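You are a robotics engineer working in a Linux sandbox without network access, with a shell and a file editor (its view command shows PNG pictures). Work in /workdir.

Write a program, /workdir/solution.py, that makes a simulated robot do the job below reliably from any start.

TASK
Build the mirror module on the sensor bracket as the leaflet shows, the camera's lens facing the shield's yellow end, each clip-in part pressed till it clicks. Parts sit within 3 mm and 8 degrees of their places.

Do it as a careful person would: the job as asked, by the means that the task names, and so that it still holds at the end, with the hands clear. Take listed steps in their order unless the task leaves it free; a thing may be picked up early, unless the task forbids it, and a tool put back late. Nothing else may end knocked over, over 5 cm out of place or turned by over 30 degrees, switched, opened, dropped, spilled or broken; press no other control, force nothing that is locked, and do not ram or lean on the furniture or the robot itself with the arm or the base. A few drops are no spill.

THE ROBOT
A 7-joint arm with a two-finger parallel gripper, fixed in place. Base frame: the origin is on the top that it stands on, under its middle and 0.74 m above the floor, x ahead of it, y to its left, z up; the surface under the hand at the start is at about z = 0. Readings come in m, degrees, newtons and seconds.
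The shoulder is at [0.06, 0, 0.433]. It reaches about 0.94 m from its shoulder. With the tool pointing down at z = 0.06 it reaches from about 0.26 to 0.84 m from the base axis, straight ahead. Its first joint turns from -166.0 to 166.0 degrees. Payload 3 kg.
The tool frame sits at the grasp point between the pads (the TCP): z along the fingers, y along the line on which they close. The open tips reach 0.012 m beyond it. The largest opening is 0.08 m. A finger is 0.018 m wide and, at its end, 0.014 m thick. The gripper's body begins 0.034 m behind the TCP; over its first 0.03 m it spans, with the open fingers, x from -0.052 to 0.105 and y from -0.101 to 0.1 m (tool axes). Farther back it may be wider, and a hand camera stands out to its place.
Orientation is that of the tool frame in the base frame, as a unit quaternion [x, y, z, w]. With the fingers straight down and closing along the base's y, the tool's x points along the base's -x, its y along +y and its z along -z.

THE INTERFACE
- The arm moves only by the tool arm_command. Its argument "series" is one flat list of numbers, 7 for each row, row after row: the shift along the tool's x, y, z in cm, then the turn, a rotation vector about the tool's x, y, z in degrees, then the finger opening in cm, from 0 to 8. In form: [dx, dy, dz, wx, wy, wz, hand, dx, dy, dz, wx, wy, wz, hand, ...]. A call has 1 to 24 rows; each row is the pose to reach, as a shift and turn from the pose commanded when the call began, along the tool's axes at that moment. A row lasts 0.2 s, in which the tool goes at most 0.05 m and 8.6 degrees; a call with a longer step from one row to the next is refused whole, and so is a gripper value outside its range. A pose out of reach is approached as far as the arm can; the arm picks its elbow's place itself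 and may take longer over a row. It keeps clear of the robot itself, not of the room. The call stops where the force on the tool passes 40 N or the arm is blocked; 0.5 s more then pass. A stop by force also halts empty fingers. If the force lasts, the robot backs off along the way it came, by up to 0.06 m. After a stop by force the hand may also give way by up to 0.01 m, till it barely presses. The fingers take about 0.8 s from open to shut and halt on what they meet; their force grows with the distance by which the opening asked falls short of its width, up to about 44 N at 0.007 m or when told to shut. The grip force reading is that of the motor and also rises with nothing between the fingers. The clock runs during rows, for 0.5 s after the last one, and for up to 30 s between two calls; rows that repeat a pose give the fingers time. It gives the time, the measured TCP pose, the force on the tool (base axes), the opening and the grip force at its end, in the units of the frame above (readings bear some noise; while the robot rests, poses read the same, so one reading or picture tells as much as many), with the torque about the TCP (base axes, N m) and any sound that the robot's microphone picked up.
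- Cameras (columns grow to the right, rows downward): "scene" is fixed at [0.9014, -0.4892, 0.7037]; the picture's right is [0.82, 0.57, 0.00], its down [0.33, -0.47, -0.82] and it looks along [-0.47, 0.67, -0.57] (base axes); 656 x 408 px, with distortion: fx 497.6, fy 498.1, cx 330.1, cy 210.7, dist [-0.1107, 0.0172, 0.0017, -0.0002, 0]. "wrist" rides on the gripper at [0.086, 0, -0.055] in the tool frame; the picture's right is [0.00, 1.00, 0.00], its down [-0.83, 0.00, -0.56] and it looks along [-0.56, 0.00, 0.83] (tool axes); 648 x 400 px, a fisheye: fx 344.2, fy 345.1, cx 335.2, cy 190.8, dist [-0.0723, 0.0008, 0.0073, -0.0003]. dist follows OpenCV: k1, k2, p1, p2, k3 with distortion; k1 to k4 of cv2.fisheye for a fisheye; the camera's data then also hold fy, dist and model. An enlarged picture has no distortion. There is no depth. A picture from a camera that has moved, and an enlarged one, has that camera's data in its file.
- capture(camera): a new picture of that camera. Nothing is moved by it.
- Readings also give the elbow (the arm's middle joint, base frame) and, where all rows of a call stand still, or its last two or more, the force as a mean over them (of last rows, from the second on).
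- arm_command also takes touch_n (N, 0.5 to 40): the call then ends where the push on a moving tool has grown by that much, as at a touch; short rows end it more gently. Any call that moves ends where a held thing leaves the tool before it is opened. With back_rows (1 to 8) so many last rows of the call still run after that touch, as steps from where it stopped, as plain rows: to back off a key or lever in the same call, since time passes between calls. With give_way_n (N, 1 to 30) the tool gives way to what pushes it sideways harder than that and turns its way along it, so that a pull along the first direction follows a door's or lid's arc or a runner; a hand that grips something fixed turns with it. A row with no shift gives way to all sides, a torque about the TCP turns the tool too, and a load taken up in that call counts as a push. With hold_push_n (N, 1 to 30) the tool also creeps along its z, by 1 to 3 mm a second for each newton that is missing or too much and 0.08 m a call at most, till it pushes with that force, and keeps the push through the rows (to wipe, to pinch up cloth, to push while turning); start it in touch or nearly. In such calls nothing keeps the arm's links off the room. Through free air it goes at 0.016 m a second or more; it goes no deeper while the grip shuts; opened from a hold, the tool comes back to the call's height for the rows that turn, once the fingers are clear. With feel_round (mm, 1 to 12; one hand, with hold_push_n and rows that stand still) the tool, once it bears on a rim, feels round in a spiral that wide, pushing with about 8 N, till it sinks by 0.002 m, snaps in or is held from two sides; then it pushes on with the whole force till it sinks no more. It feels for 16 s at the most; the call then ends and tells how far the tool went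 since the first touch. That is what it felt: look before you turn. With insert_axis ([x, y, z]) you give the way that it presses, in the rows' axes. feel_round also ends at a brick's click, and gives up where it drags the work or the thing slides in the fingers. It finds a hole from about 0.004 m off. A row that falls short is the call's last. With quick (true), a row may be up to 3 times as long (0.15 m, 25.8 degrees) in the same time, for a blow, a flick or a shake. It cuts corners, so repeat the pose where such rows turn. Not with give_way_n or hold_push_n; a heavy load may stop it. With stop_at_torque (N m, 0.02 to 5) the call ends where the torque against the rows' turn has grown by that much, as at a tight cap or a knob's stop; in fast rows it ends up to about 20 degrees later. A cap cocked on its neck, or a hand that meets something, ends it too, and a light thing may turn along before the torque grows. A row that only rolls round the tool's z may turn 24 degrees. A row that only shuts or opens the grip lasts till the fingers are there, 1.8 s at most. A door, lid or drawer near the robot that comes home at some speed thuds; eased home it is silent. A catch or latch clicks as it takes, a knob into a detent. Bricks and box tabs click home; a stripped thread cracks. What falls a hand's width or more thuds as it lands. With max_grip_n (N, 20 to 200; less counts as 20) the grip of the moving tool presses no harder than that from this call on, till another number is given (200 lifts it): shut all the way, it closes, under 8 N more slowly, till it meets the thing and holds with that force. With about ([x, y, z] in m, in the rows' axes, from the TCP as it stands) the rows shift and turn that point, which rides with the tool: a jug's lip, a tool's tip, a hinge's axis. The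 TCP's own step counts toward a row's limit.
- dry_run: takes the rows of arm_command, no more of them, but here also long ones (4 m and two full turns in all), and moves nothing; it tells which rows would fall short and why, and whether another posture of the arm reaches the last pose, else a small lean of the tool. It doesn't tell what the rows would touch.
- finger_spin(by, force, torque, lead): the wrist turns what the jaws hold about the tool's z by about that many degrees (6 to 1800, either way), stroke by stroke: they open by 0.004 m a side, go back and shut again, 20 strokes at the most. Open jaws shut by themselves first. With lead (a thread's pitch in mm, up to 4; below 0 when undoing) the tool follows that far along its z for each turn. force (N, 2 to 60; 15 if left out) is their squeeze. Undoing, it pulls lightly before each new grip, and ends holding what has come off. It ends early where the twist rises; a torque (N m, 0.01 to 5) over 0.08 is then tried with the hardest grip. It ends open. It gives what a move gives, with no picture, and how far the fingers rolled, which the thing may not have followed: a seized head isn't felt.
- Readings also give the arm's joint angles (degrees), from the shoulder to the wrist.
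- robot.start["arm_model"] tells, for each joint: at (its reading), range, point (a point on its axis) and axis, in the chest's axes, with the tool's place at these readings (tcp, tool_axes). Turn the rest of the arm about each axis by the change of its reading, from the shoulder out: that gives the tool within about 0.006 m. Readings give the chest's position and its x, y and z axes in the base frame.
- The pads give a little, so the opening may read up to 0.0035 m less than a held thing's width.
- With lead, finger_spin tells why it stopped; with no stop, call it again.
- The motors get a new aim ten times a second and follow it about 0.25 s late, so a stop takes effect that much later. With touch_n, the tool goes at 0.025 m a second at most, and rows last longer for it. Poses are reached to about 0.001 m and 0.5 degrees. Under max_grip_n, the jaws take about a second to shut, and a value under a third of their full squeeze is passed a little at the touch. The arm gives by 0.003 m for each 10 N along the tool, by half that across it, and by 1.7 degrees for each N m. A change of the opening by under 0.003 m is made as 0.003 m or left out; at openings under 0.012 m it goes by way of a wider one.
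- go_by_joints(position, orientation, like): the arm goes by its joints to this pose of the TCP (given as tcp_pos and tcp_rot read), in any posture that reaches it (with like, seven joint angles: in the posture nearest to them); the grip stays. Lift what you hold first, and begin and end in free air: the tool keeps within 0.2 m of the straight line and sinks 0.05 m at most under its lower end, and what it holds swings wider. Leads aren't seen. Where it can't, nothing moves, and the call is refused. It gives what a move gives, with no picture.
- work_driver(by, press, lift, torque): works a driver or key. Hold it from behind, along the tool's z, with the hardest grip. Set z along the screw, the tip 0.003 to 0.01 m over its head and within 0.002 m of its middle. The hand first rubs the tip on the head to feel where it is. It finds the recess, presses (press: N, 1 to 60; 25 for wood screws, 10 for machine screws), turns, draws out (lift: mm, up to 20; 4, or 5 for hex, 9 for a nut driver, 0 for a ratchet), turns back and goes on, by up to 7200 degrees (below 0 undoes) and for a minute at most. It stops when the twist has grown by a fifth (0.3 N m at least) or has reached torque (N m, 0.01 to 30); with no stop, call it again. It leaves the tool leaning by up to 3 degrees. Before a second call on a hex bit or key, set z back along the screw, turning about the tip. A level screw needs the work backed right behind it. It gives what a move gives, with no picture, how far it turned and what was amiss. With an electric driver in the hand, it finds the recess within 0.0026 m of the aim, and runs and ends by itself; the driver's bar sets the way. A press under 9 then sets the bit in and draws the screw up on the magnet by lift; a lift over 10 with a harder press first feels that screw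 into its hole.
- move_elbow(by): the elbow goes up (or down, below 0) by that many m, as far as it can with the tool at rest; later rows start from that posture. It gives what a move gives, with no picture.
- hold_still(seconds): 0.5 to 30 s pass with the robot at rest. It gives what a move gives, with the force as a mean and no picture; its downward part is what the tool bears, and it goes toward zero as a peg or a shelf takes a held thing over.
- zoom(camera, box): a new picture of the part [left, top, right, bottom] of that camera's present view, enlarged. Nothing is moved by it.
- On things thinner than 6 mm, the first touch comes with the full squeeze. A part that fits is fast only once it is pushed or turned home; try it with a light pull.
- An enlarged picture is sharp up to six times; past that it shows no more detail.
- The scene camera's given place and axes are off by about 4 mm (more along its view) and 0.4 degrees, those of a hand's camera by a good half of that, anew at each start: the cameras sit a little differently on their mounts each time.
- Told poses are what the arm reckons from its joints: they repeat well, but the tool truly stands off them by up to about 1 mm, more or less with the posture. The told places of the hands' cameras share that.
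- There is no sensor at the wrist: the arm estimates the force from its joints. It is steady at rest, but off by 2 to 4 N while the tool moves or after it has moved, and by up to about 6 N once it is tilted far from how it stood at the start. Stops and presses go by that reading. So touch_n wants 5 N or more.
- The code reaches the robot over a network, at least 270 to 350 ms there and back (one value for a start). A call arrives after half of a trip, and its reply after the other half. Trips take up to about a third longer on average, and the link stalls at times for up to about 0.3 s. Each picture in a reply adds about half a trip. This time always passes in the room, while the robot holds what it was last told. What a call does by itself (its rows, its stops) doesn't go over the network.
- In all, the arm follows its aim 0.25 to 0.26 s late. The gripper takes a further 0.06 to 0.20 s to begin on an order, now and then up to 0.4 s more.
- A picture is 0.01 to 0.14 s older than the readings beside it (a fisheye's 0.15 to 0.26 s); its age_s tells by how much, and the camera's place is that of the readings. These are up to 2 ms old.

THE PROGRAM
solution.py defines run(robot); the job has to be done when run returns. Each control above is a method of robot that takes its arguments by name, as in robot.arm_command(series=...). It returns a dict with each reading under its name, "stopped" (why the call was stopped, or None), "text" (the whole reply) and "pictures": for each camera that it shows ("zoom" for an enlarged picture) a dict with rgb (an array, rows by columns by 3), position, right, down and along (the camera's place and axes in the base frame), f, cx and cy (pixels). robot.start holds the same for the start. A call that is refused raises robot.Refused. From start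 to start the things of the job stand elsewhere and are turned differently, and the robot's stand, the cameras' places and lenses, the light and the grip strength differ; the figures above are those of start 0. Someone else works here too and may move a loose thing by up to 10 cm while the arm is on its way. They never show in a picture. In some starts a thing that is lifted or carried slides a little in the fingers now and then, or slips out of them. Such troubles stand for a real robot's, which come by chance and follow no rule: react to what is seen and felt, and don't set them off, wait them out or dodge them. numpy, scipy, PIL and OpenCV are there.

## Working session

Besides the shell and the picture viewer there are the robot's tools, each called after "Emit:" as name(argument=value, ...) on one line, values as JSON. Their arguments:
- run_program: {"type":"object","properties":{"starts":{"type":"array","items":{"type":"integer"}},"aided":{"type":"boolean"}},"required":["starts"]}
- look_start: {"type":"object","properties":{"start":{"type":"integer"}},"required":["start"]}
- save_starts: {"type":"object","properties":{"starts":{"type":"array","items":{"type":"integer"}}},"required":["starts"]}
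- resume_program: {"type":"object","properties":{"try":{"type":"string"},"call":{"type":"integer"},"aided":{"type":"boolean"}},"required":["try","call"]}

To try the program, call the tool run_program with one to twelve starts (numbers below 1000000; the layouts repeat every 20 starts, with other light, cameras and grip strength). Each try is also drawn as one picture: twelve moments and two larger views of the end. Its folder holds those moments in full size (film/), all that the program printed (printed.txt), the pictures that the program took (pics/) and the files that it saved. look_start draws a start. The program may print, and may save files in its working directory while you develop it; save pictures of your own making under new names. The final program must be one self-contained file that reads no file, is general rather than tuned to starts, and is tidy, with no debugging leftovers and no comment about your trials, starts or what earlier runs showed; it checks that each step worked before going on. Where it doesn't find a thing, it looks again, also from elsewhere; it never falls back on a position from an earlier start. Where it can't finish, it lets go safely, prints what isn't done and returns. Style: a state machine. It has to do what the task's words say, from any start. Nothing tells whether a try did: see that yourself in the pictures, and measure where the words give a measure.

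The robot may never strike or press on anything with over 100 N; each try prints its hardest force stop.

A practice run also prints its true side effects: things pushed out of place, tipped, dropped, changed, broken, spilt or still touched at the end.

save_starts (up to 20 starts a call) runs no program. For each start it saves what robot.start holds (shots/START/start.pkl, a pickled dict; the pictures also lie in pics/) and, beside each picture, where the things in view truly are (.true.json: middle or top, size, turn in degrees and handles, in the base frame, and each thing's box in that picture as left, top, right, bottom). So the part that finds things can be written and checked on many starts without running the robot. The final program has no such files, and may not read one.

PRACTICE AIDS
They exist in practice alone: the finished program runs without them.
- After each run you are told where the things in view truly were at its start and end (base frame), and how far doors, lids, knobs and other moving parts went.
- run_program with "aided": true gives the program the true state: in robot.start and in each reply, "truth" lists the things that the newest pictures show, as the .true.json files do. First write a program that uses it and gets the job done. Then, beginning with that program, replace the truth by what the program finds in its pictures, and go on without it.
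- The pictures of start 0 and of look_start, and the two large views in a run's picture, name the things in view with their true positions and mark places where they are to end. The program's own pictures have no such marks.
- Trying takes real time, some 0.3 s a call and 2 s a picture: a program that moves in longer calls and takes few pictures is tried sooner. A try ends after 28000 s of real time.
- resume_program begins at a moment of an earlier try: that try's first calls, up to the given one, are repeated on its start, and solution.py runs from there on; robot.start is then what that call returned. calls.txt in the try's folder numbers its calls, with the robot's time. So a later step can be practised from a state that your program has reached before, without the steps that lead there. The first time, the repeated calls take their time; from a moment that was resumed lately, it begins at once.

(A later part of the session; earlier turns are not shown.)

View /workdir/pics/a.png

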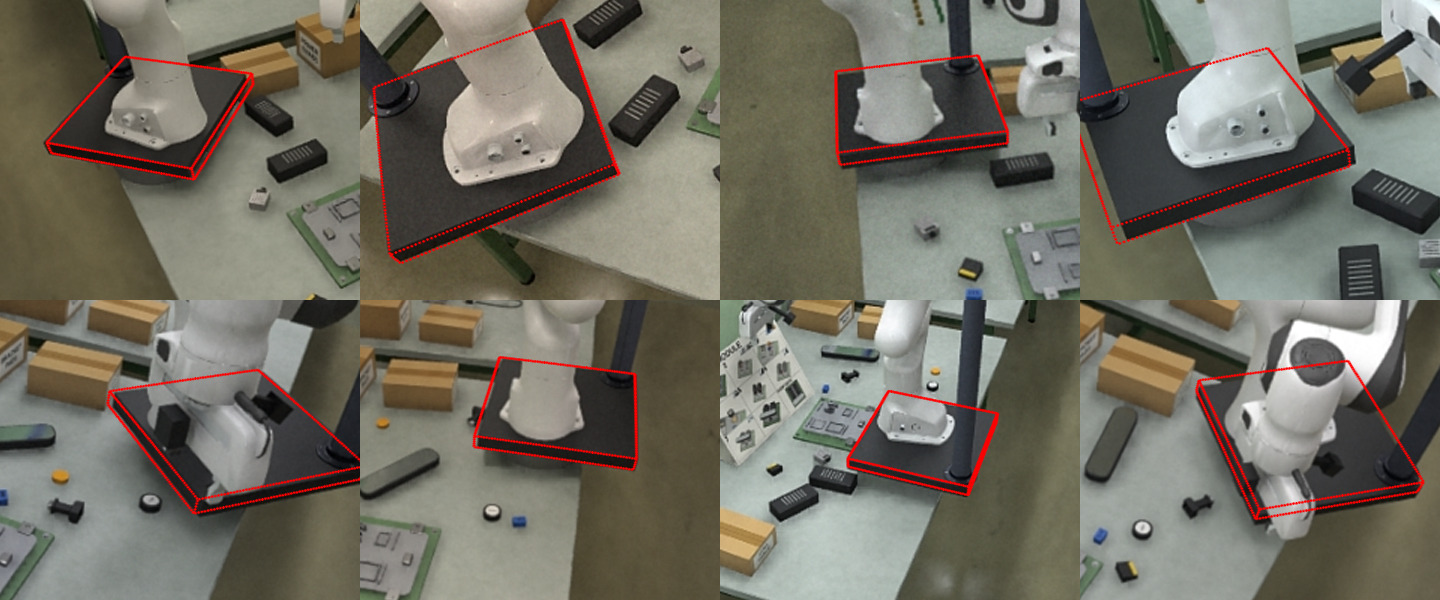

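View /workdir/pics/b.png

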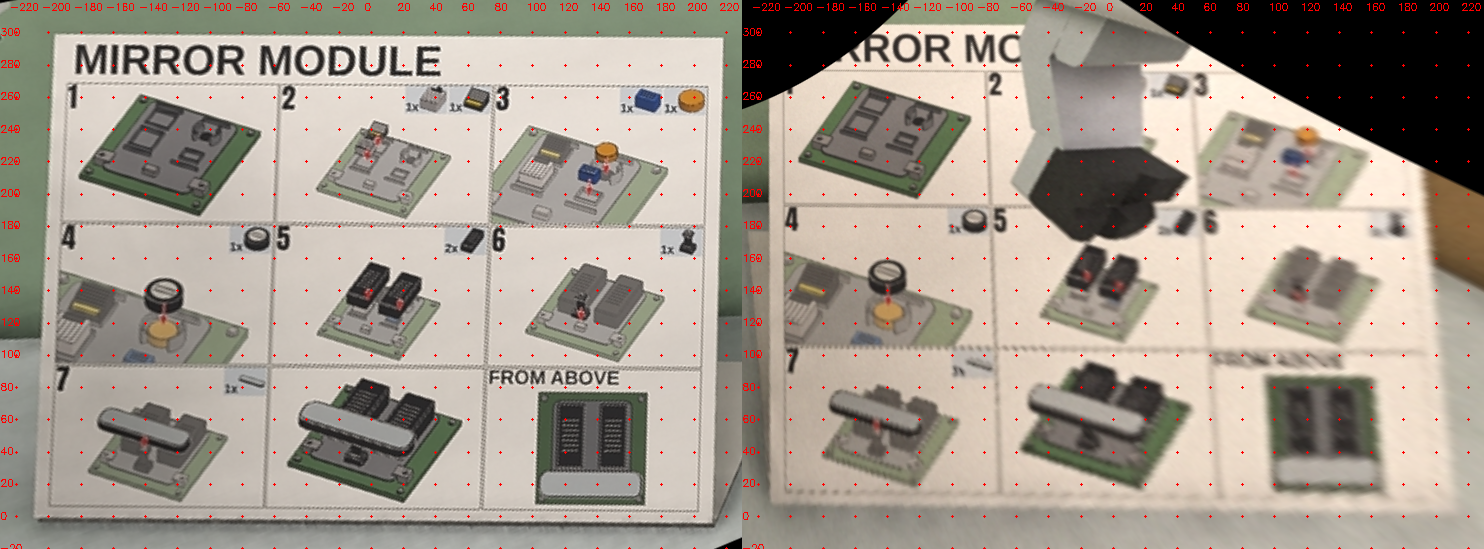

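```bash
cd /workdir && ls && wc -l src/*.py dev/*.py && cat src/10_geom.py src/20_shape.py
```

```text
dev
mont.py
pics
runs
shots
solution.py
src
start0
  159 src/10_geom.py
  112 src/20_shape.py
   75 src/25_models.py
  111 src/30_fit.py
   64 src/40_find.py
   45 dev/base0.py
   53 dev/lib.py
   14 dev/mont.py
   12 dev/t1.py
   15 dev/t2.py
   30 dev/t3.py
   37 dev/t4.py
   46 dev/t5.py
    9 dev/t6.py
   17 dev/t7.py
   24 dev/t8.py
   12 dev/t9.py
  835 total
"""Builds the mirror module on the sensor bracket.

The hand camera finds the bracket and the parts by fitting their drawings to the edges in its
pictures.  A state machine then fetches each part in the leaflet's order, lines it up over its
seat, presses it home and checks it.  Lengths are in metres, drawings in millimetres, angles in
degrees; a pose is a 4 x 4 matrix.
"""
import itertools

import cv2
import numpy as np
from scipy.spatial import ConvexHull
from scipy.spatial.transform import Rotation

MM = 0.001


# ---------------------------------------------------------------------------------------- poses

def turn(vector):
    """Rotation matrix of a rotation vector in degrees."""
    return cv2.Rodrigues(np.radians(np.asarray(vector, float)))[0]


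def turn_of(matrix):
    """Rotation vector, in degrees, of a rotation matrix or a pose."""
    return Rotation.from_matrix(matrix[:3, :3]).as_rotvec(degrees=True)


def pose(position=(0, 0, 0), rotation=None):
    out = np.eye(4)
    out[:3, 3] = position
    if rotation is not None:
        out[:3, :3] = rotation
    return out


def about_x(angle):
    return pose(rotation=turn([angle, 0, 0]))


def about_y(angle):
    return pose(rotation=turn([0, angle, 0]))


def about_z(angle):
    return pose(rotation=turn([0, 0, angle]))


def nudge(six):
    """Pose of a shift in millimetres and a rotation vector in degrees."""
    return pose(np.asarray(six[:3]) * MM, turn(six[3:6]))


def inverse(a):
    return pose(-a[:3, :3].T @ a[:3, 3], a[:3, :3].T)


def apply(a, points):
    return np.asarray(points, float) @ a[:3, :3].T + a[:3, 3]


def raised(a, height):
    return pose((0, 0, height)) @ a


def yaw_of(a):
    return np.degrees(np.arctan2(a[1, 0], a[0, 0]))


def wrap(angle, period=360):
    return (angle + period / 2) % period - period / 2


def unit(vectors):
    vectors = np.asarray(vectors, float)
    return vectors / (np.linalg.norm(vectors, axis=-1, keepdims=True) + 1e-12)


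def gap(a, b):
    """Distance and angle between two poses."""
    return np.linalg.norm(a[:3, 3] - b[:3, 3]), np.linalg.norm(turn_of(inverse(a) @ b))


# ------------------------------------------------------------------------------------- pictures

class View:
    """A picture with its camera.  `mount` corrects the camera's told place."""

    def __init__(self, picture, mount=None):
        self.rgb = np.ascontiguousarray(picture["rgb"])
        axes = np.array([picture["right"], picture["down"], picture["along"]], float).T
        self.told = pose(picture["position"], Rotation.from_matrix(axes).as_matrix())
        self.focal = np.array([picture["f"], picture.get("fy", picture["f"])], float)
        self.middle = np.array([picture["cx"], picture["cy"]], float)
        self.model = picture.get("model") if picture.get("dist") is not None else None
        self.dist = np.asarray(picture["dist"], float) if self.model else None
        self.camera = self.told if mount is None else self.told @ mount
        self.hidden = None
        self._slopes = {}

    def _distort(self, xy):
        k = self.dist
        r2 = np.sum(xy * xy, axis=1, keepdims=True)
        if self.model == "fisheye":
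            r = np.sqrt(r2) + 1e-12
            t = np.arctan(r)
            return xy * t * (1 + t**2 * (k[0] + t**2 * (k[1] + t**2 * (k[2] + t**2 * k[3])))) / r
        r2 = np.minimum(r2, 1.5)
        x, y = xy[:, :1], xy[:, 1:]
        skew = np.hstack([2 * k[2] * x * y + k[3] * (r2 + 2 * x * x),
                          k[2] * (r2 + 2 * y * y) + 2 * k[3] * x * y])
        return xy * (1 + r2 * (k[0] + r2 * (k[1] + r2 * k[4]))) + skew

    def pixels(self, local):
        """Pixels of points given in the camera's frame."""
        xy = local[:, :2] / np.maximum(local[:, 2:], 1e-4)
        return (self._distort(xy) if self.model else xy) * self.focal + self.middle

    def project(self, points):
        return self.pixels(apply(inverse(self.camera), np.reshape(points, (-1, 3))))

    def rays(self, pixels):
        """Unit directions, in the base frame, along which these pixels look."""
        pixels = np.asarray(pixels, float).reshape(-1, 1, 2)
        matrix = np.array([[self.focal[0], 0, self.middle[0]], [0, self.focal[1], self.middle[1]], [0, 0, 1]])
        if self.model == "fisheye":
            xy = cv2.fisheye.undistortPoints(pixels, matrix, self.dist[:4])
        else:
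            xy = cv2.undistortPoints(pixels, matrix, self.dist)
        return unit(np.c_[xy.reshape(-1, 2), np.ones(len(pixels))]) @ self.camera[:3, :3].T

    def on_level(self, pixels, height):
        """Where these pixels meet a level plane."""
        rays, eye = self.rays(pixels), self.camera[:3, 3]
        return eye + rays * ((height - eye[2]) / np.minimum(rays[:, 2], -1e-3))[:, None]

    def shows(self, pixels, margin=3):
        rows, columns = self.rgb.shape[:2]
        u, v = pixels[:, 0], pixels[:, 1]
        ok = (u >= margin) & (u < columns - 1 - margin) & (v >= margin) & (v < rows - 1 - margin)
        if self.hidden is not None:
            ok[ok] = self.hidden[v[ok].astype(int), u[ok].astype(int)] == 0
        return ok

    def slopes(self, blur):
        """The smoothed picture and its derivatives along the columns and the rows."""
        if blur not in self._slopes:
            smooth = cv2.GaussianBlur(self.rgb.astype(np.float32), (0, 0), blur)
            self._slopes[blur] = (smooth, cv2.Sobel(smooth, cv2.CV_32F, 1, 0, scale=1 / 8),
                                  cv2.Sobel(smooth, cv2.CV_32F, 0, 1, scale=1 / 8))
        return self._slopes[blur]


def sample(image, pixels):
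    """Values of an image at an array (rows, columns, 2) of pixels."""
    return cv2.remap(image, np.ascontiguousarray(pixels, np.float32), None, cv2.INTER_LINEAR,
                     borderMode=cv2.BORDER_REPLICATE)


# ------------------------------------------------------------------------------------- drawings

def oblong(width, length, radius=0.0, at=(0, 0)):
    """Corners of a rectangle, rounded with three facets where a radius is given."""
    angles = np.radians([0, 30, 60, 90] if radius else [45])
    corners = [np.array([sx * (width / 2 - radius), sy * (length / 2 - radius)])
               + radius * np.array([np.cos(a + k * np.pi / 2), np.sin(a + k * np.pi / 2)])
               for k, (sx, sy) in enumerate([(1, 1), (-1, 1), (-1, -1), (1, -1)]) for a in angles]
    return np.array(corners) + at


def circle(radius, at=(0, 0), first=0, last=360, facets=32):
    angles = np.radians(np.linspace(first, last, facets + 1))
    points = radius * np.c_[np.cos(angles), np.sin(angles)] + at
    return points[:-1] if last - first == 360 else points


def level(outline, z):
    return np.c_[outline, np.broadcast_to(z, len(outline))]


def prism(outline, bottom, top):
    return np.vstack([level(outline, bottom), level(outline, top)])


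def block(width, length, bottom, top, radius=0.0, bevel=0.0, at=(0, 0)):
    """A box with rounded upright edges and a bevel round its top."""
    body = prism(oblong(width, length, radius, at), bottom, top - bevel)
    if not bevel:
        return body
    cap = oblong(width - 2 * bevel, length - 2 * bevel, max(radius - bevel, 0.3) if radius else 0, at)
    return np.vstack([body, level(cap, top)])


def closed(points):
    return np.vstack([points, points[:1]])


def faces_of(corners):
    """Planes (normal, offset) of the convex hull of some points, and its edges with their faces."""
    hull = ConvexHull(corners)
    planes, face = [], []
    for equation in hull.equations:
        same = [k for k, plane in enumerate(planes) if plane[:3] @ equation[:3] > 0.99995]
        face.append(same[0] if same else len(planes))
        if not same:
            planes.append(equation)
    edges = []
    for k, triangle in enumerate(hull.simplices):
        for corner, other in enumerate(hull.neighbors[k]):
            if other > k and face[other] != face[k]:
                edges.append((*np.delete(triangle, corner), planes[face[k]][:3], planes[face[other]][:3]))
    return np.array(planes), edges


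def crosses(planes, points, eye):
    """Which of the lines from the points to the eye pass through the convex body."""
    depth = points @ planes[:, :3].T + planes[:, 3] + 0.12 * MM
    rate = (eye - points) @ planes[:, :3].T
    with np.errstate(divide="ignore", invalid="ignore"):
        at = -depth / rate
    enters = np.where(rate < 0, at, 0).max(axis=1)
    leaves = np.where(rate >= 0, at, 1).min(axis=1)
    return np.maximum(enters, 0) < np.minimum(leaves, 1)


class Shape:
    """Convex solids, with lines marked on their upward faces; knows which edges a camera sees."""

    def __init__(self, solids, marks=(), step=1.2, plain=()):
        self.solids = [np.asarray(s, float) * MM for s in (*solids, *plain)]
        self.corners = np.vstack([*self.solids, *[np.asarray(m, float) * MM for m in marks]])
        self.planes, edges, first = [], [], 0
        for k, solid in enumerate(self.solids):
            planes, own = faces_of(solid)
            self.planes.append(planes)
            if k < len(solids):
                edges += [(a + first, b + first, m, n, m @ n < 0.82) for a, b, m, n in own]
            first += len(solid)
        up = np.array([0, 0, 1.0])
        for mark in marks:
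            edges += [(first + k, first + k + 1, up, up, True) for k in range(len(mark) - 1)]
            first += len(mark)
        ends, share, normals, sharp = [], [], [], []
        for a, b, m, n, crease in edges:
            count = int(round(np.linalg.norm(self.corners[a] - self.corners[b]) / (step * MM) + 0.1))
            ends += [(a, b)] * count
            share += [(k + 0.5) / count for k in range(count)]
            normals += [(m, n)] * count
            sharp += [crease] * count
        self.ends, self.share = np.array(ends), np.array(share)[:, None]
        self.normals, self.sharp = np.array(normals), np.array(sharp)
        a, b = self.corners[self.ends[:, 0]], self.corners[self.ends[:, 1]]
        self.points, self.tangents = a + (b - a) * self.share, unit(b - a)
        body = np.vstack(self.solids)
        self.hull = body[ConvexHull(body).vertices]
        self.low, self.high = body.min(axis=0), body.max(axis=0)
        self.middle = (self.low + self.high) / 2

    def hides(self, points, eye):
        out = np.zeros(len(points), bool)
        for planes in self.planes:
            out[~out] = crosses(planes, points[~out], eye)
        return out

    def seen_from(self, eye):
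        """Indices of the edge points in sight of an eye given in the shape's frame."""
        facing = np.einsum("nkj,nj->nk", self.normals, unit(eye - self.points)) > 0.02
        index = np.flatnonzero((facing[:, 0] ^ facing[:, 1]) | (facing.all(axis=1) & self.sharp))
        return index[~self.hides(self.points[index], eye)]
```

```bash
cd /workdir && cat src/25_models.py src/30_fit.py src/40_find.py && cat dev/lib.py
```

```text
def rounded(width, length, height, radius, bevel):
    """A box standing at z = 0 that is bevelled round its top and its foot."""
    foot = level(oblong(width - 2 * bevel, length - 2 * bevel, radius - bevel), 0)
    return np.vstack([block(width, length, bevel, height, radius, bevel), foot])


def puck(radius, height):
    return np.vstack([level(circle(radius - 1), 0), prism(circle(radius), 1, height - 1),
                      level(circle(radius - 1), height)])


def label(outline, z):
    return closed(level(outline, z + 0.15))


def pocket(width, length, height, at):
    """The four walls, with their lead-in, round a seat of the bracket."""
    section = [(3, 0), (3, height), (1.5, height), (0, height - 1.5), (0, 0)]
    rings = np.array([level(oblong(width + 2 * out, length + 2 * out, 0, at), DECK + z) for out, z in section])
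    return [np.vstack([rings[:, k], rings[:, (k + 1) % 4]]) for k in range(4)]


DECK = 22.0                 # height of the bracket's upper face
CAMERA_AT, SHIELD_AT, HUMIDITY_AT, LENS_AT, BUTTON_AT = (-43, -2), (-43, 55), (43, -8), (43, 48), (0, -72)


def draw_bracket():
    solids = [block(219.6, 223.6, 0, 9.4), block(159.9, 191.9, DECK - 3.2, DECK - 0.1, 14),
              block(24, 16, DECK, DECK + 11, 2.5, 1.8, BUTTON_AT),
              *pocket(36.6, 42.6, 7, CAMERA_AT), *pocket(36.6, 32.6, 5, SHIELD_AT),
              *pocket(28.6, 18.6, 6, HUMIDITY_AT)]
    solids += [block(49, 4, DECK, DECK + 7, 1.8, 1.5, (x, y)) for x in (-43, 43) for y in (-34.6, 84.6)]
    solids += [block(26.2, 22.2, DECK, DECK + 5, at=(x, -67.5)) for x in (-85.1, 85.1)]
    plain = [block(9, 9, DECK, DECK + 10, at=(x, -67.5)) for x in (-88, 88)]
    marks = [closed(level(circle(12, LENS_AT), DECK))]
    for side in (0, 180):
        marks += [level(circle(r, LENS_AT, side - 48, side + 48, 8), DECK + 18) for r in (21.8, 23.5)]
        for first in (side - 48, side - 16, side + 16):
            outer, ledge, rim = (circle(r, LENS_AT, first, first + 32, 2) for r in (23.4, 16.4, 20.4))
            plain.append(np.vstack([prism(outer, DECK, DECK + 17.9), prism(ledge, DECK, DECK + 10),
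                                    level(rim, DECK + 16)]))
    return Shape(solids, marks, 2.0, plain)


def draw_camera():
    barrel = [[x, y, z + 15] for y in (21, 29) for x, z in circle(6.4, facets=20)]
    fins = [block(1.6, 25, 22, 23.9, at=(x, -4.3)) for x in range(-12, 13, 6)]
    return Shape([rounded(36, 42, 22.1, 2.1, 1), barrel, *fins], [label(oblong(24, 8.1, 0, (0, 15)), 22.1)])


def draw_shield():
    def wedge(outline, top=None):
        slope = 16 + outline[:, 1] * 10 / 32
        return np.vstack([level(outline, slope), level(outline, 0 if top is None else top)])
    ribs = [wedge(oblong(32, 0.9, 0, (0, y)), 16.7 + y * 10 / 32) for y in range(-4, 13, 4)]
    return Shape([wedge(oblong(36.05, 32.05)), wedge(oblong(30, 7, 0, (0, -12.5)), 13.25), *ribs])


def draw_stem():
    return Shape([block(33.6, 25.6, 0, 11.1), block(33.6, 25.6, 11.1, 18, 2, 3), block(18, 16, 18, 48, 4.8),
                  block(26, 21.2, 48, 52, 3.6), block(16, 12, 52, 61, 2, 1.8)])


BRACKET = draw_bracket()
CAMERA = draw_camera()
SHIELD = draw_shield()
STEM = draw_stem()
HUMIDITY = Shape([rounded(28, 18, 17, 2, 1)], [label(oblong(2.1, 10.1, 0, (x, 0)), 17) for x in range(-8, 9, 4)], 0.8)
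LENS = Shape([puck(16, 12)], step=0.8)
LIGHT = Shape([puck(20, 16)], [label(circle(14), 16)], 1.0)
COVER = Shape([block(56, 130, 0, 36, 4.2, 3)],
              [label(oblong(32.1, 2.5, 0, (0, y)), 36) for y in range(-30, 31, 10)], 1.6)
HEAD = Shape([block(210, 56, 0, 26, 20, 1.7)], [label(oblong(202, 48, 16), 26)], 2.0)


# --------------------------------------------------------------------------------- edge fitting

class Sight:
    """One shape in one view.  `place(values)` gives its pose in the camera's frame; `others` are
    (shape, pose in the base frame) that may stand in front of it."""

    def __init__(self, view, shape, place, others=(), keep=None):
        self.view, self.shape, self.place, self.others, self.keep = view, shape, place, others, keep

    def pixels(self, values, index):
        return self.view.pixels(apply(self.place(values), self.shape.points[index]))

    def in_sight(self, values, most):
        local = self.place(values)
        index = self.shape.seen_from(inverse(local)[:3, 3])
        if self.keep is not None:
            index = index[self.keep[index]]
        index = index[apply(local, self.shape.points[index])[:, 2] > 0.02]
        index = index[self.view.shows(self.pixels(values, index))]
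        if len(index) > most:
            index = index[np.linspace(0, len(index) - 1, most).astype(int)]
        for shape, where in self.others:
            back = inverse(where) @ self.view.camera
            index = index[~shape.hides(apply(back @ local, self.shape.points[index]), back[:3, 3])]
        return index

    def probe(self, values, reach, most=700):
        """Looks across each visible edge, `reach` mm to either side.  Gives the offsets (mm) and
        strengths of the picture's edges there, and how each offset follows the values."""
        index = self.in_sight(values, most)
        if len(index) < 2:
            return np.zeros((0, PEAKS)), np.zeros((0, PEAKS)), np.zeros((0, len(values))), np.zeros(0)
        local = self.place(values)
        points = apply(local, self.shape.points[index])
        at = self.view.pixels(points)
        along = unit(self.view.pixels(points + self.shape.tangents[index] @ local[:3, :3].T * 1e-4) - at)
        across = along[:, ::-1] * [-1, 1]
        scale = self.view.focal[0] * MM / np.median(points[:, 2])
        rates = np.stack([np.sum((self.pixels(values + step, index) - at) * across, axis=1) / 0.01
                          for step in np.eye(len(values)) * 0.01], axis=1) / scale
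        offsets, strengths = edges_across(self.view, at, across, reach * scale, 1.5 if scale > 5 else 0.9)
        return offsets / scale, strengths, rates, np.full(len(index), 1 / scale)


PEAKS = 8


def edges_across(view, at, across, reach, blur):
    """The strongest edges of a picture on short lines: their offsets and strengths (0 to 1)."""
    half = int(reach) + 3
    steps = np.arange(-half, half + 1, dtype=np.float32)
    line = at[:, None] + across[:, None] * steps[None, :, None]
    smooth, du, dv = (sample(image, line) for image in view.slopes(blur))
    nu, nv = across[:, None, :1], across[:, None, 1:]
    slope = np.linalg.norm(du * nu + dv * nv, axis=2)
    askew = np.linalg.norm(dv * nu - du * nv, axis=2)
    contrast = np.maximum(slope - askew - 0.35 / blur**2, 0) * blur / (smooth.mean(axis=2) + 40)
    left, mid, right = slope[:, :-2], slope[:, 1:-1], slope[:, 2:]
    strength = np.where((mid > left) & (mid >= right), contrast[:, 1:-1], 0)
    strength = strength**2 / (strength**2 + 0.022**2)
    offset = steps[1:-1] + np.clip((right - left) / np.maximum(2 * (2 * mid - left - right), 1e-6), -0.5, 0.5)
    pad = ((0, 0), (0, max(0, PEAKS - strength.shape[1])))
    strength, offset = np.pad(strength, pad), np.pad(offset, pad)
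    best = np.argpartition(-strength, PEAKS - 1, axis=1)[:, :PEAKS]
    return np.take_along_axis(offset, best, 1), np.take_along_axis(strength, best, 1)


def probe_all(sights, values, reach, most=700):
    return [np.concatenate(column) for column in zip(*[s.probe(values, reach, most) for s in sights])]


def sweep(sights, values, spans, reach, cells=11):
    """Tries a grid of changes to the values, within `spans`, and gives the best."""
    offsets, strengths, rates, pixel = probe_all(sights, values, reach, 260)
    if len(offsets) < 10:
        return values
    axes = [np.linspace(-span, span, cells) if span else [0.0] for span in spans]
    trials = np.array(list(itertools.product(*axes)))
    width = max(reach / cells * 0.55, np.median(pixel))
    bins = np.linspace(-reach, reach, 81)
    table = np.max(strengths[:, None] * np.exp(-0.5 * ((bins[None, :, None] - offsets[:, None]) / width)**2), axis=2)
    table[:, [0, -1]] = 0
    cell = np.clip(np.rint((trials @ rates.T + reach) / (2 * reach) * 80), 0, 80).astype(int)
    return values + trials[np.argmax(table[np.arange(len(table)), cell].sum(axis=1))]


def settle(sights, values, spread, widths=(0.8, 0.4, 0.2, 0.12), prior=None):
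    """Robust least squares on the edges.  `spread` tells how far each value may be from `prior`.
    Gives the values and the share of the drawing's visible edges that the pictures bear out."""
    values = np.array(values, float)
    prior = np.zeros(len(values)) if prior is None else prior
    stiffness = np.diag(1 / np.asarray(spread, float)**2)
    share = 0.0
    for width in widths:
        offsets, strengths, rates, pixel = probe_all(sights, values, 3 * width + 0.3)
        if len(offsets) < 10:
            return values, 0.0
        sigma = np.maximum(width, 0.6 * pixel)[:, None]
        rows, change = np.arange(len(offsets)), np.zeros(len(values))
        for _ in range(6):
            miss = offsets - (rates @ change)[:, None]
            weights = strengths * np.exp(-0.5 * (miss / sigma)**2)
            best = np.argmax(weights, axis=1)
            weight = weights[rows, best] / (3 * sigma[:, 0])**2
            change = np.linalg.solve((rates.T * weight) @ rates + stiffness,
                                     (rates.T * weight) @ offsets[rows, best] + stiffness @ (prior - values))
        values = values + change
        share = float(np.mean(np.max(strengths * (np.abs(miss) < 2 * sigma), axis=1)))
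    return values, share


# ------------------------------------------------------------------------ finding the bracket

def plan_view(view, height, cell, reach=1.0):
    """A picture laid onto a level plane round the robot: [x, y] cells, and which ones it shows."""
    axis = np.arange(-reach, reach, cell)
    grid = np.stack([*np.meshgrid(axis, axis, indexing="ij"), np.full((len(axis),) * 2, height)], axis=-1)
    local = apply(inverse(view.camera), grid.reshape(-1, 3))
    pixels = view.pixels(local)
    shown = view.shows(pixels) & (local[:, 2] > 0.45 * np.linalg.norm(local, axis=1))
    return sample(view.slopes(0.9)[0], pixels.reshape(len(axis), -1, 2)), shown.reshape(len(axis), -1), axis


def greenness(rgb):
    logs = np.log(rgb + 8.0)
    return logs[..., 1] - (logs[..., 0] + logs[..., 2]) / 2


def bracket_guesses(view, count=3):
    """Likely poses of the bracket, but for half a turn: a green rim round a grey plate."""
    cell = 0.005
    (low, shown, axis), (high, _, _) = plan_view(view, 0.01, cell), plan_view(view, DECK * MM, cell)
    neutral = np.median(greenness(low)[shown]) if shown.any() else 0
    low, high = (np.where(shown, np.clip(greenness(m) - neutral, -0.15, 0.3), 0).astype(np.float32)
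                 for m in (low, high))
    x, y = np.meshgrid(*[np.arange(-34, 35) * cell / MM] * 2, indexing="ij")
    scores, yaws = [], np.arange(0, 180, 5)
    for yaw in yaws:
        c, s = np.cos(np.radians(yaw)), np.sin(np.radians(yaw))
        u, v = np.abs(c * x + s * y), np.abs(c * y - s * x)
        rim = (u < 108) & (v < 110) & ((u > 84) | (v > 100))
        plate, beyond = (u < 74) & (v < 90), (u < 130) & (v < 132) & ((u > 116) | (v > 118))
        inside, green, outside = (cv2.filter2D(m, -1, (k / k.sum()).astype(np.float32))
                                  for m, k in ((high, plate), (low, rim), (low, beyond)))
        scores.append(np.minimum(green - inside, green - outside) + 0.3 * (green - inside))
    best, which = np.max(scores, axis=0), np.argmax(scores, axis=0)
    best[np.hypot(*np.meshgrid(axis, axis)) > 0.85] = 0
    guesses = []
    for _ in range(count):
        i, j = np.unravel_index(np.argmax(best), best.shape)
        if best[i, j] > 0.05:
            guesses.append(pose((axis[i], axis[j], 0)) @ about_z(yaws[which[i, j]]))
        best[max(i - 20, 0):i + 20, max(j - 20, 0):j + 20] = 0
    return guesses


def slid(start, values):
    """A pose slid and turned on the table by (x, y in mm, yaw) about its own origin."""
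    return pose(start[:3, 3] + [values[0] * MM, values[1] * MM, 0], turn([0, 0, values[2]]) @ start[:3, :3])


def fit_on_table(view, shape, start, reach, swing, others=(), finest=0.12):
    """Pose of a thing that rests as `start` has it, within `reach` mm and `swing` degrees of it."""
    back = inverse(view.camera)
    sights = [Sight(view, shape, lambda v: back @ slid(start, v), others)]
    lever = np.linalg.norm(shape.high - shape.low) / 2 / MM
    values = np.zeros(3)
    while reach > 1:
        values = sweep(sights, values, (reach, reach, swing), 1.3 * reach + np.radians(swing) * lever)
        reach, swing = reach / 3, swing / 3
    widths = [w for w in (0.8, 0.4, 0.2, 0.12) if w >= finest]
    values, share = settle(sights, values, (10, 10, 20), widths, prior=values)
    return slid(start, values), share

import glob, json, os, sys, pickle
for _f in sorted(glob.glob('/workdir/src/*.py')):
    exec(compile(open(_f).read(),_f,'exec'),globals())
np.set_printoptions(precision=3,suppress=True,linewidth=170)
def rundir(n): return glob.glob(f'/workdir/runs/{n:03d}_*')[0]
def load(f,mount=None):
    j=json.load(open(f[:-3]+'json')); j['rgb']=cv2.imread(f)[...,::-1]; v=View(j,mount); v.name=os.path.basename(f)[:-4]; return v
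def views(n,kind='zoom',mount=None): return [load(f,mount) for f in sorted(glob.glob(f'{rundir(n)}/pics/*{kind}.png'))]
def draw(sights,values,scale=1,img=None,col=(0,0,255)):
    v=sights[0].view
    im=cv2.resize(v.rgb[...,::-1],None,fx=scale,fy=scale,interpolation=cv2.INTER_CUBIC) if img is None else img
    for s in sights:
        uv=s.pixels(values,s.in_sight(values,5000))
        for u,w in (uv+0.5)*scale-0.5: cv2.circle(im,(int(u*16),int(w*16)),12,col,-1,cv2.LINE_AA,4)
    return im
def tile(ims,out,cols=2,scale=1):
    H=max(i.shape[0] for i in ims);W=max(i.shape[1] for i in ims)
    ims=[np.pad(i,((0,H-i.shape[0]),(0,W-i.shape[1]),(0,0))) for i in ims]
    while len(ims)%cols: ims.append(ims[0]*0)
    o=np.vstack([np.hstack(ims[i:i+cols]) for i in range(0,len(ims),cols)])
    cv2.imwrite('/workdir/pics/'+out,cv2.resize(o,None,fx=scale,fy=scale,interpolation=cv2.INTER_AREA))
def ortho(v,frame,z,x0,x1,y0,y1,res=0.25,grid=10):
    xs=np.arange(x0,x1,res);ys=np.arange(y1,y0,-res);X,Y=np.meshgrid(xs,ys)
    uv=v.project(apply(frame,np.c_[X.ravel(),Y.ravel(),np.full(X.size,z)]*MM)).reshape(*X.shape,2)
    im=cv2.remap(v.rgb[...,::-1].copy(),uv.astype(np.float32),None,cv2.INTER_LINEAR)
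    if grid:
        for x in np.arange(np.ceil(x0/grid)*grid,x1,grid):
            cv2.putText(im,f'{x:.0f}',(int((x-x0)/res)-6,10),0,0.33,(0,0,255),1)
            for y in np.arange(np.ceil(y0/grid)*grid,y1,grid): cv2.circle(im,(int(round((x-x0)/res)),int(round((y1-y)/res))),1,(0,0,255),-1)
        for y in np.arange(np.ceil(y0/grid)*grid,y1,grid): cv2.putText(im,f'{y:.0f}',(0,int((y1-y)/res)+3),0,0.33,(0,0,255),1)
    return im
class DimSight(Sight):
    """values = [... , dims deltas]; basis: d corners / d dim"""
    def __init__(s,view,shape,place,basis,n0,**k):
        super().__init__(view,shape,place,**k); s.basis=basis; s.n0=n0
    def pixels(s,values,index):
        c=s.shape.corners+np.tensordot(values[s.n0:s.n0+len(s.basis)],s.basis,1) if len(s.basis) else s.shape.corners
        e=s.shape.ends[index];f=s.shape.share[index]
        return s.view.pixels(apply(s.place(values),c[e[:,0]]*(1-f)+c[e[:,1]]*f))
def dimfit(build,dims,free,V,placer,vals,spread,widths,step=1.2,dspread=2,others=()):
    vals=np.array(vals,float);n0=len(vals)
    def corners(d):
        so,ma=build(d); return np.vstack([*so,*ma])*MM
    for w in widths:
        sh=Shape(*build(dims),step=step)
        basis=np.array([(corners({**dims,k:dims[k]+0.01})-corners(dims))/0.01 for k in free])
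        S=[DimSight(v,sh,placer(v,i),basis,n0,others=others) for i,v in enumerate(V)]
        x,share=settle(S,np.r_[vals,np.zeros(len(free))],np.r_[spread,np.full(len(free),dspread)],(w,))
        vals=x[:n0]
        for k,d in zip(free,x[n0:]): dims[k]+=d
    sh=Shape(*build(dims),step=step)
    print('share %.2f'%share,vals[:12],{k:round(float(dims[k]),2) for k in free})
    return vals,[Sight(v,sh,placer(v,i),others=others) for i,v in enumerate(V)]
```

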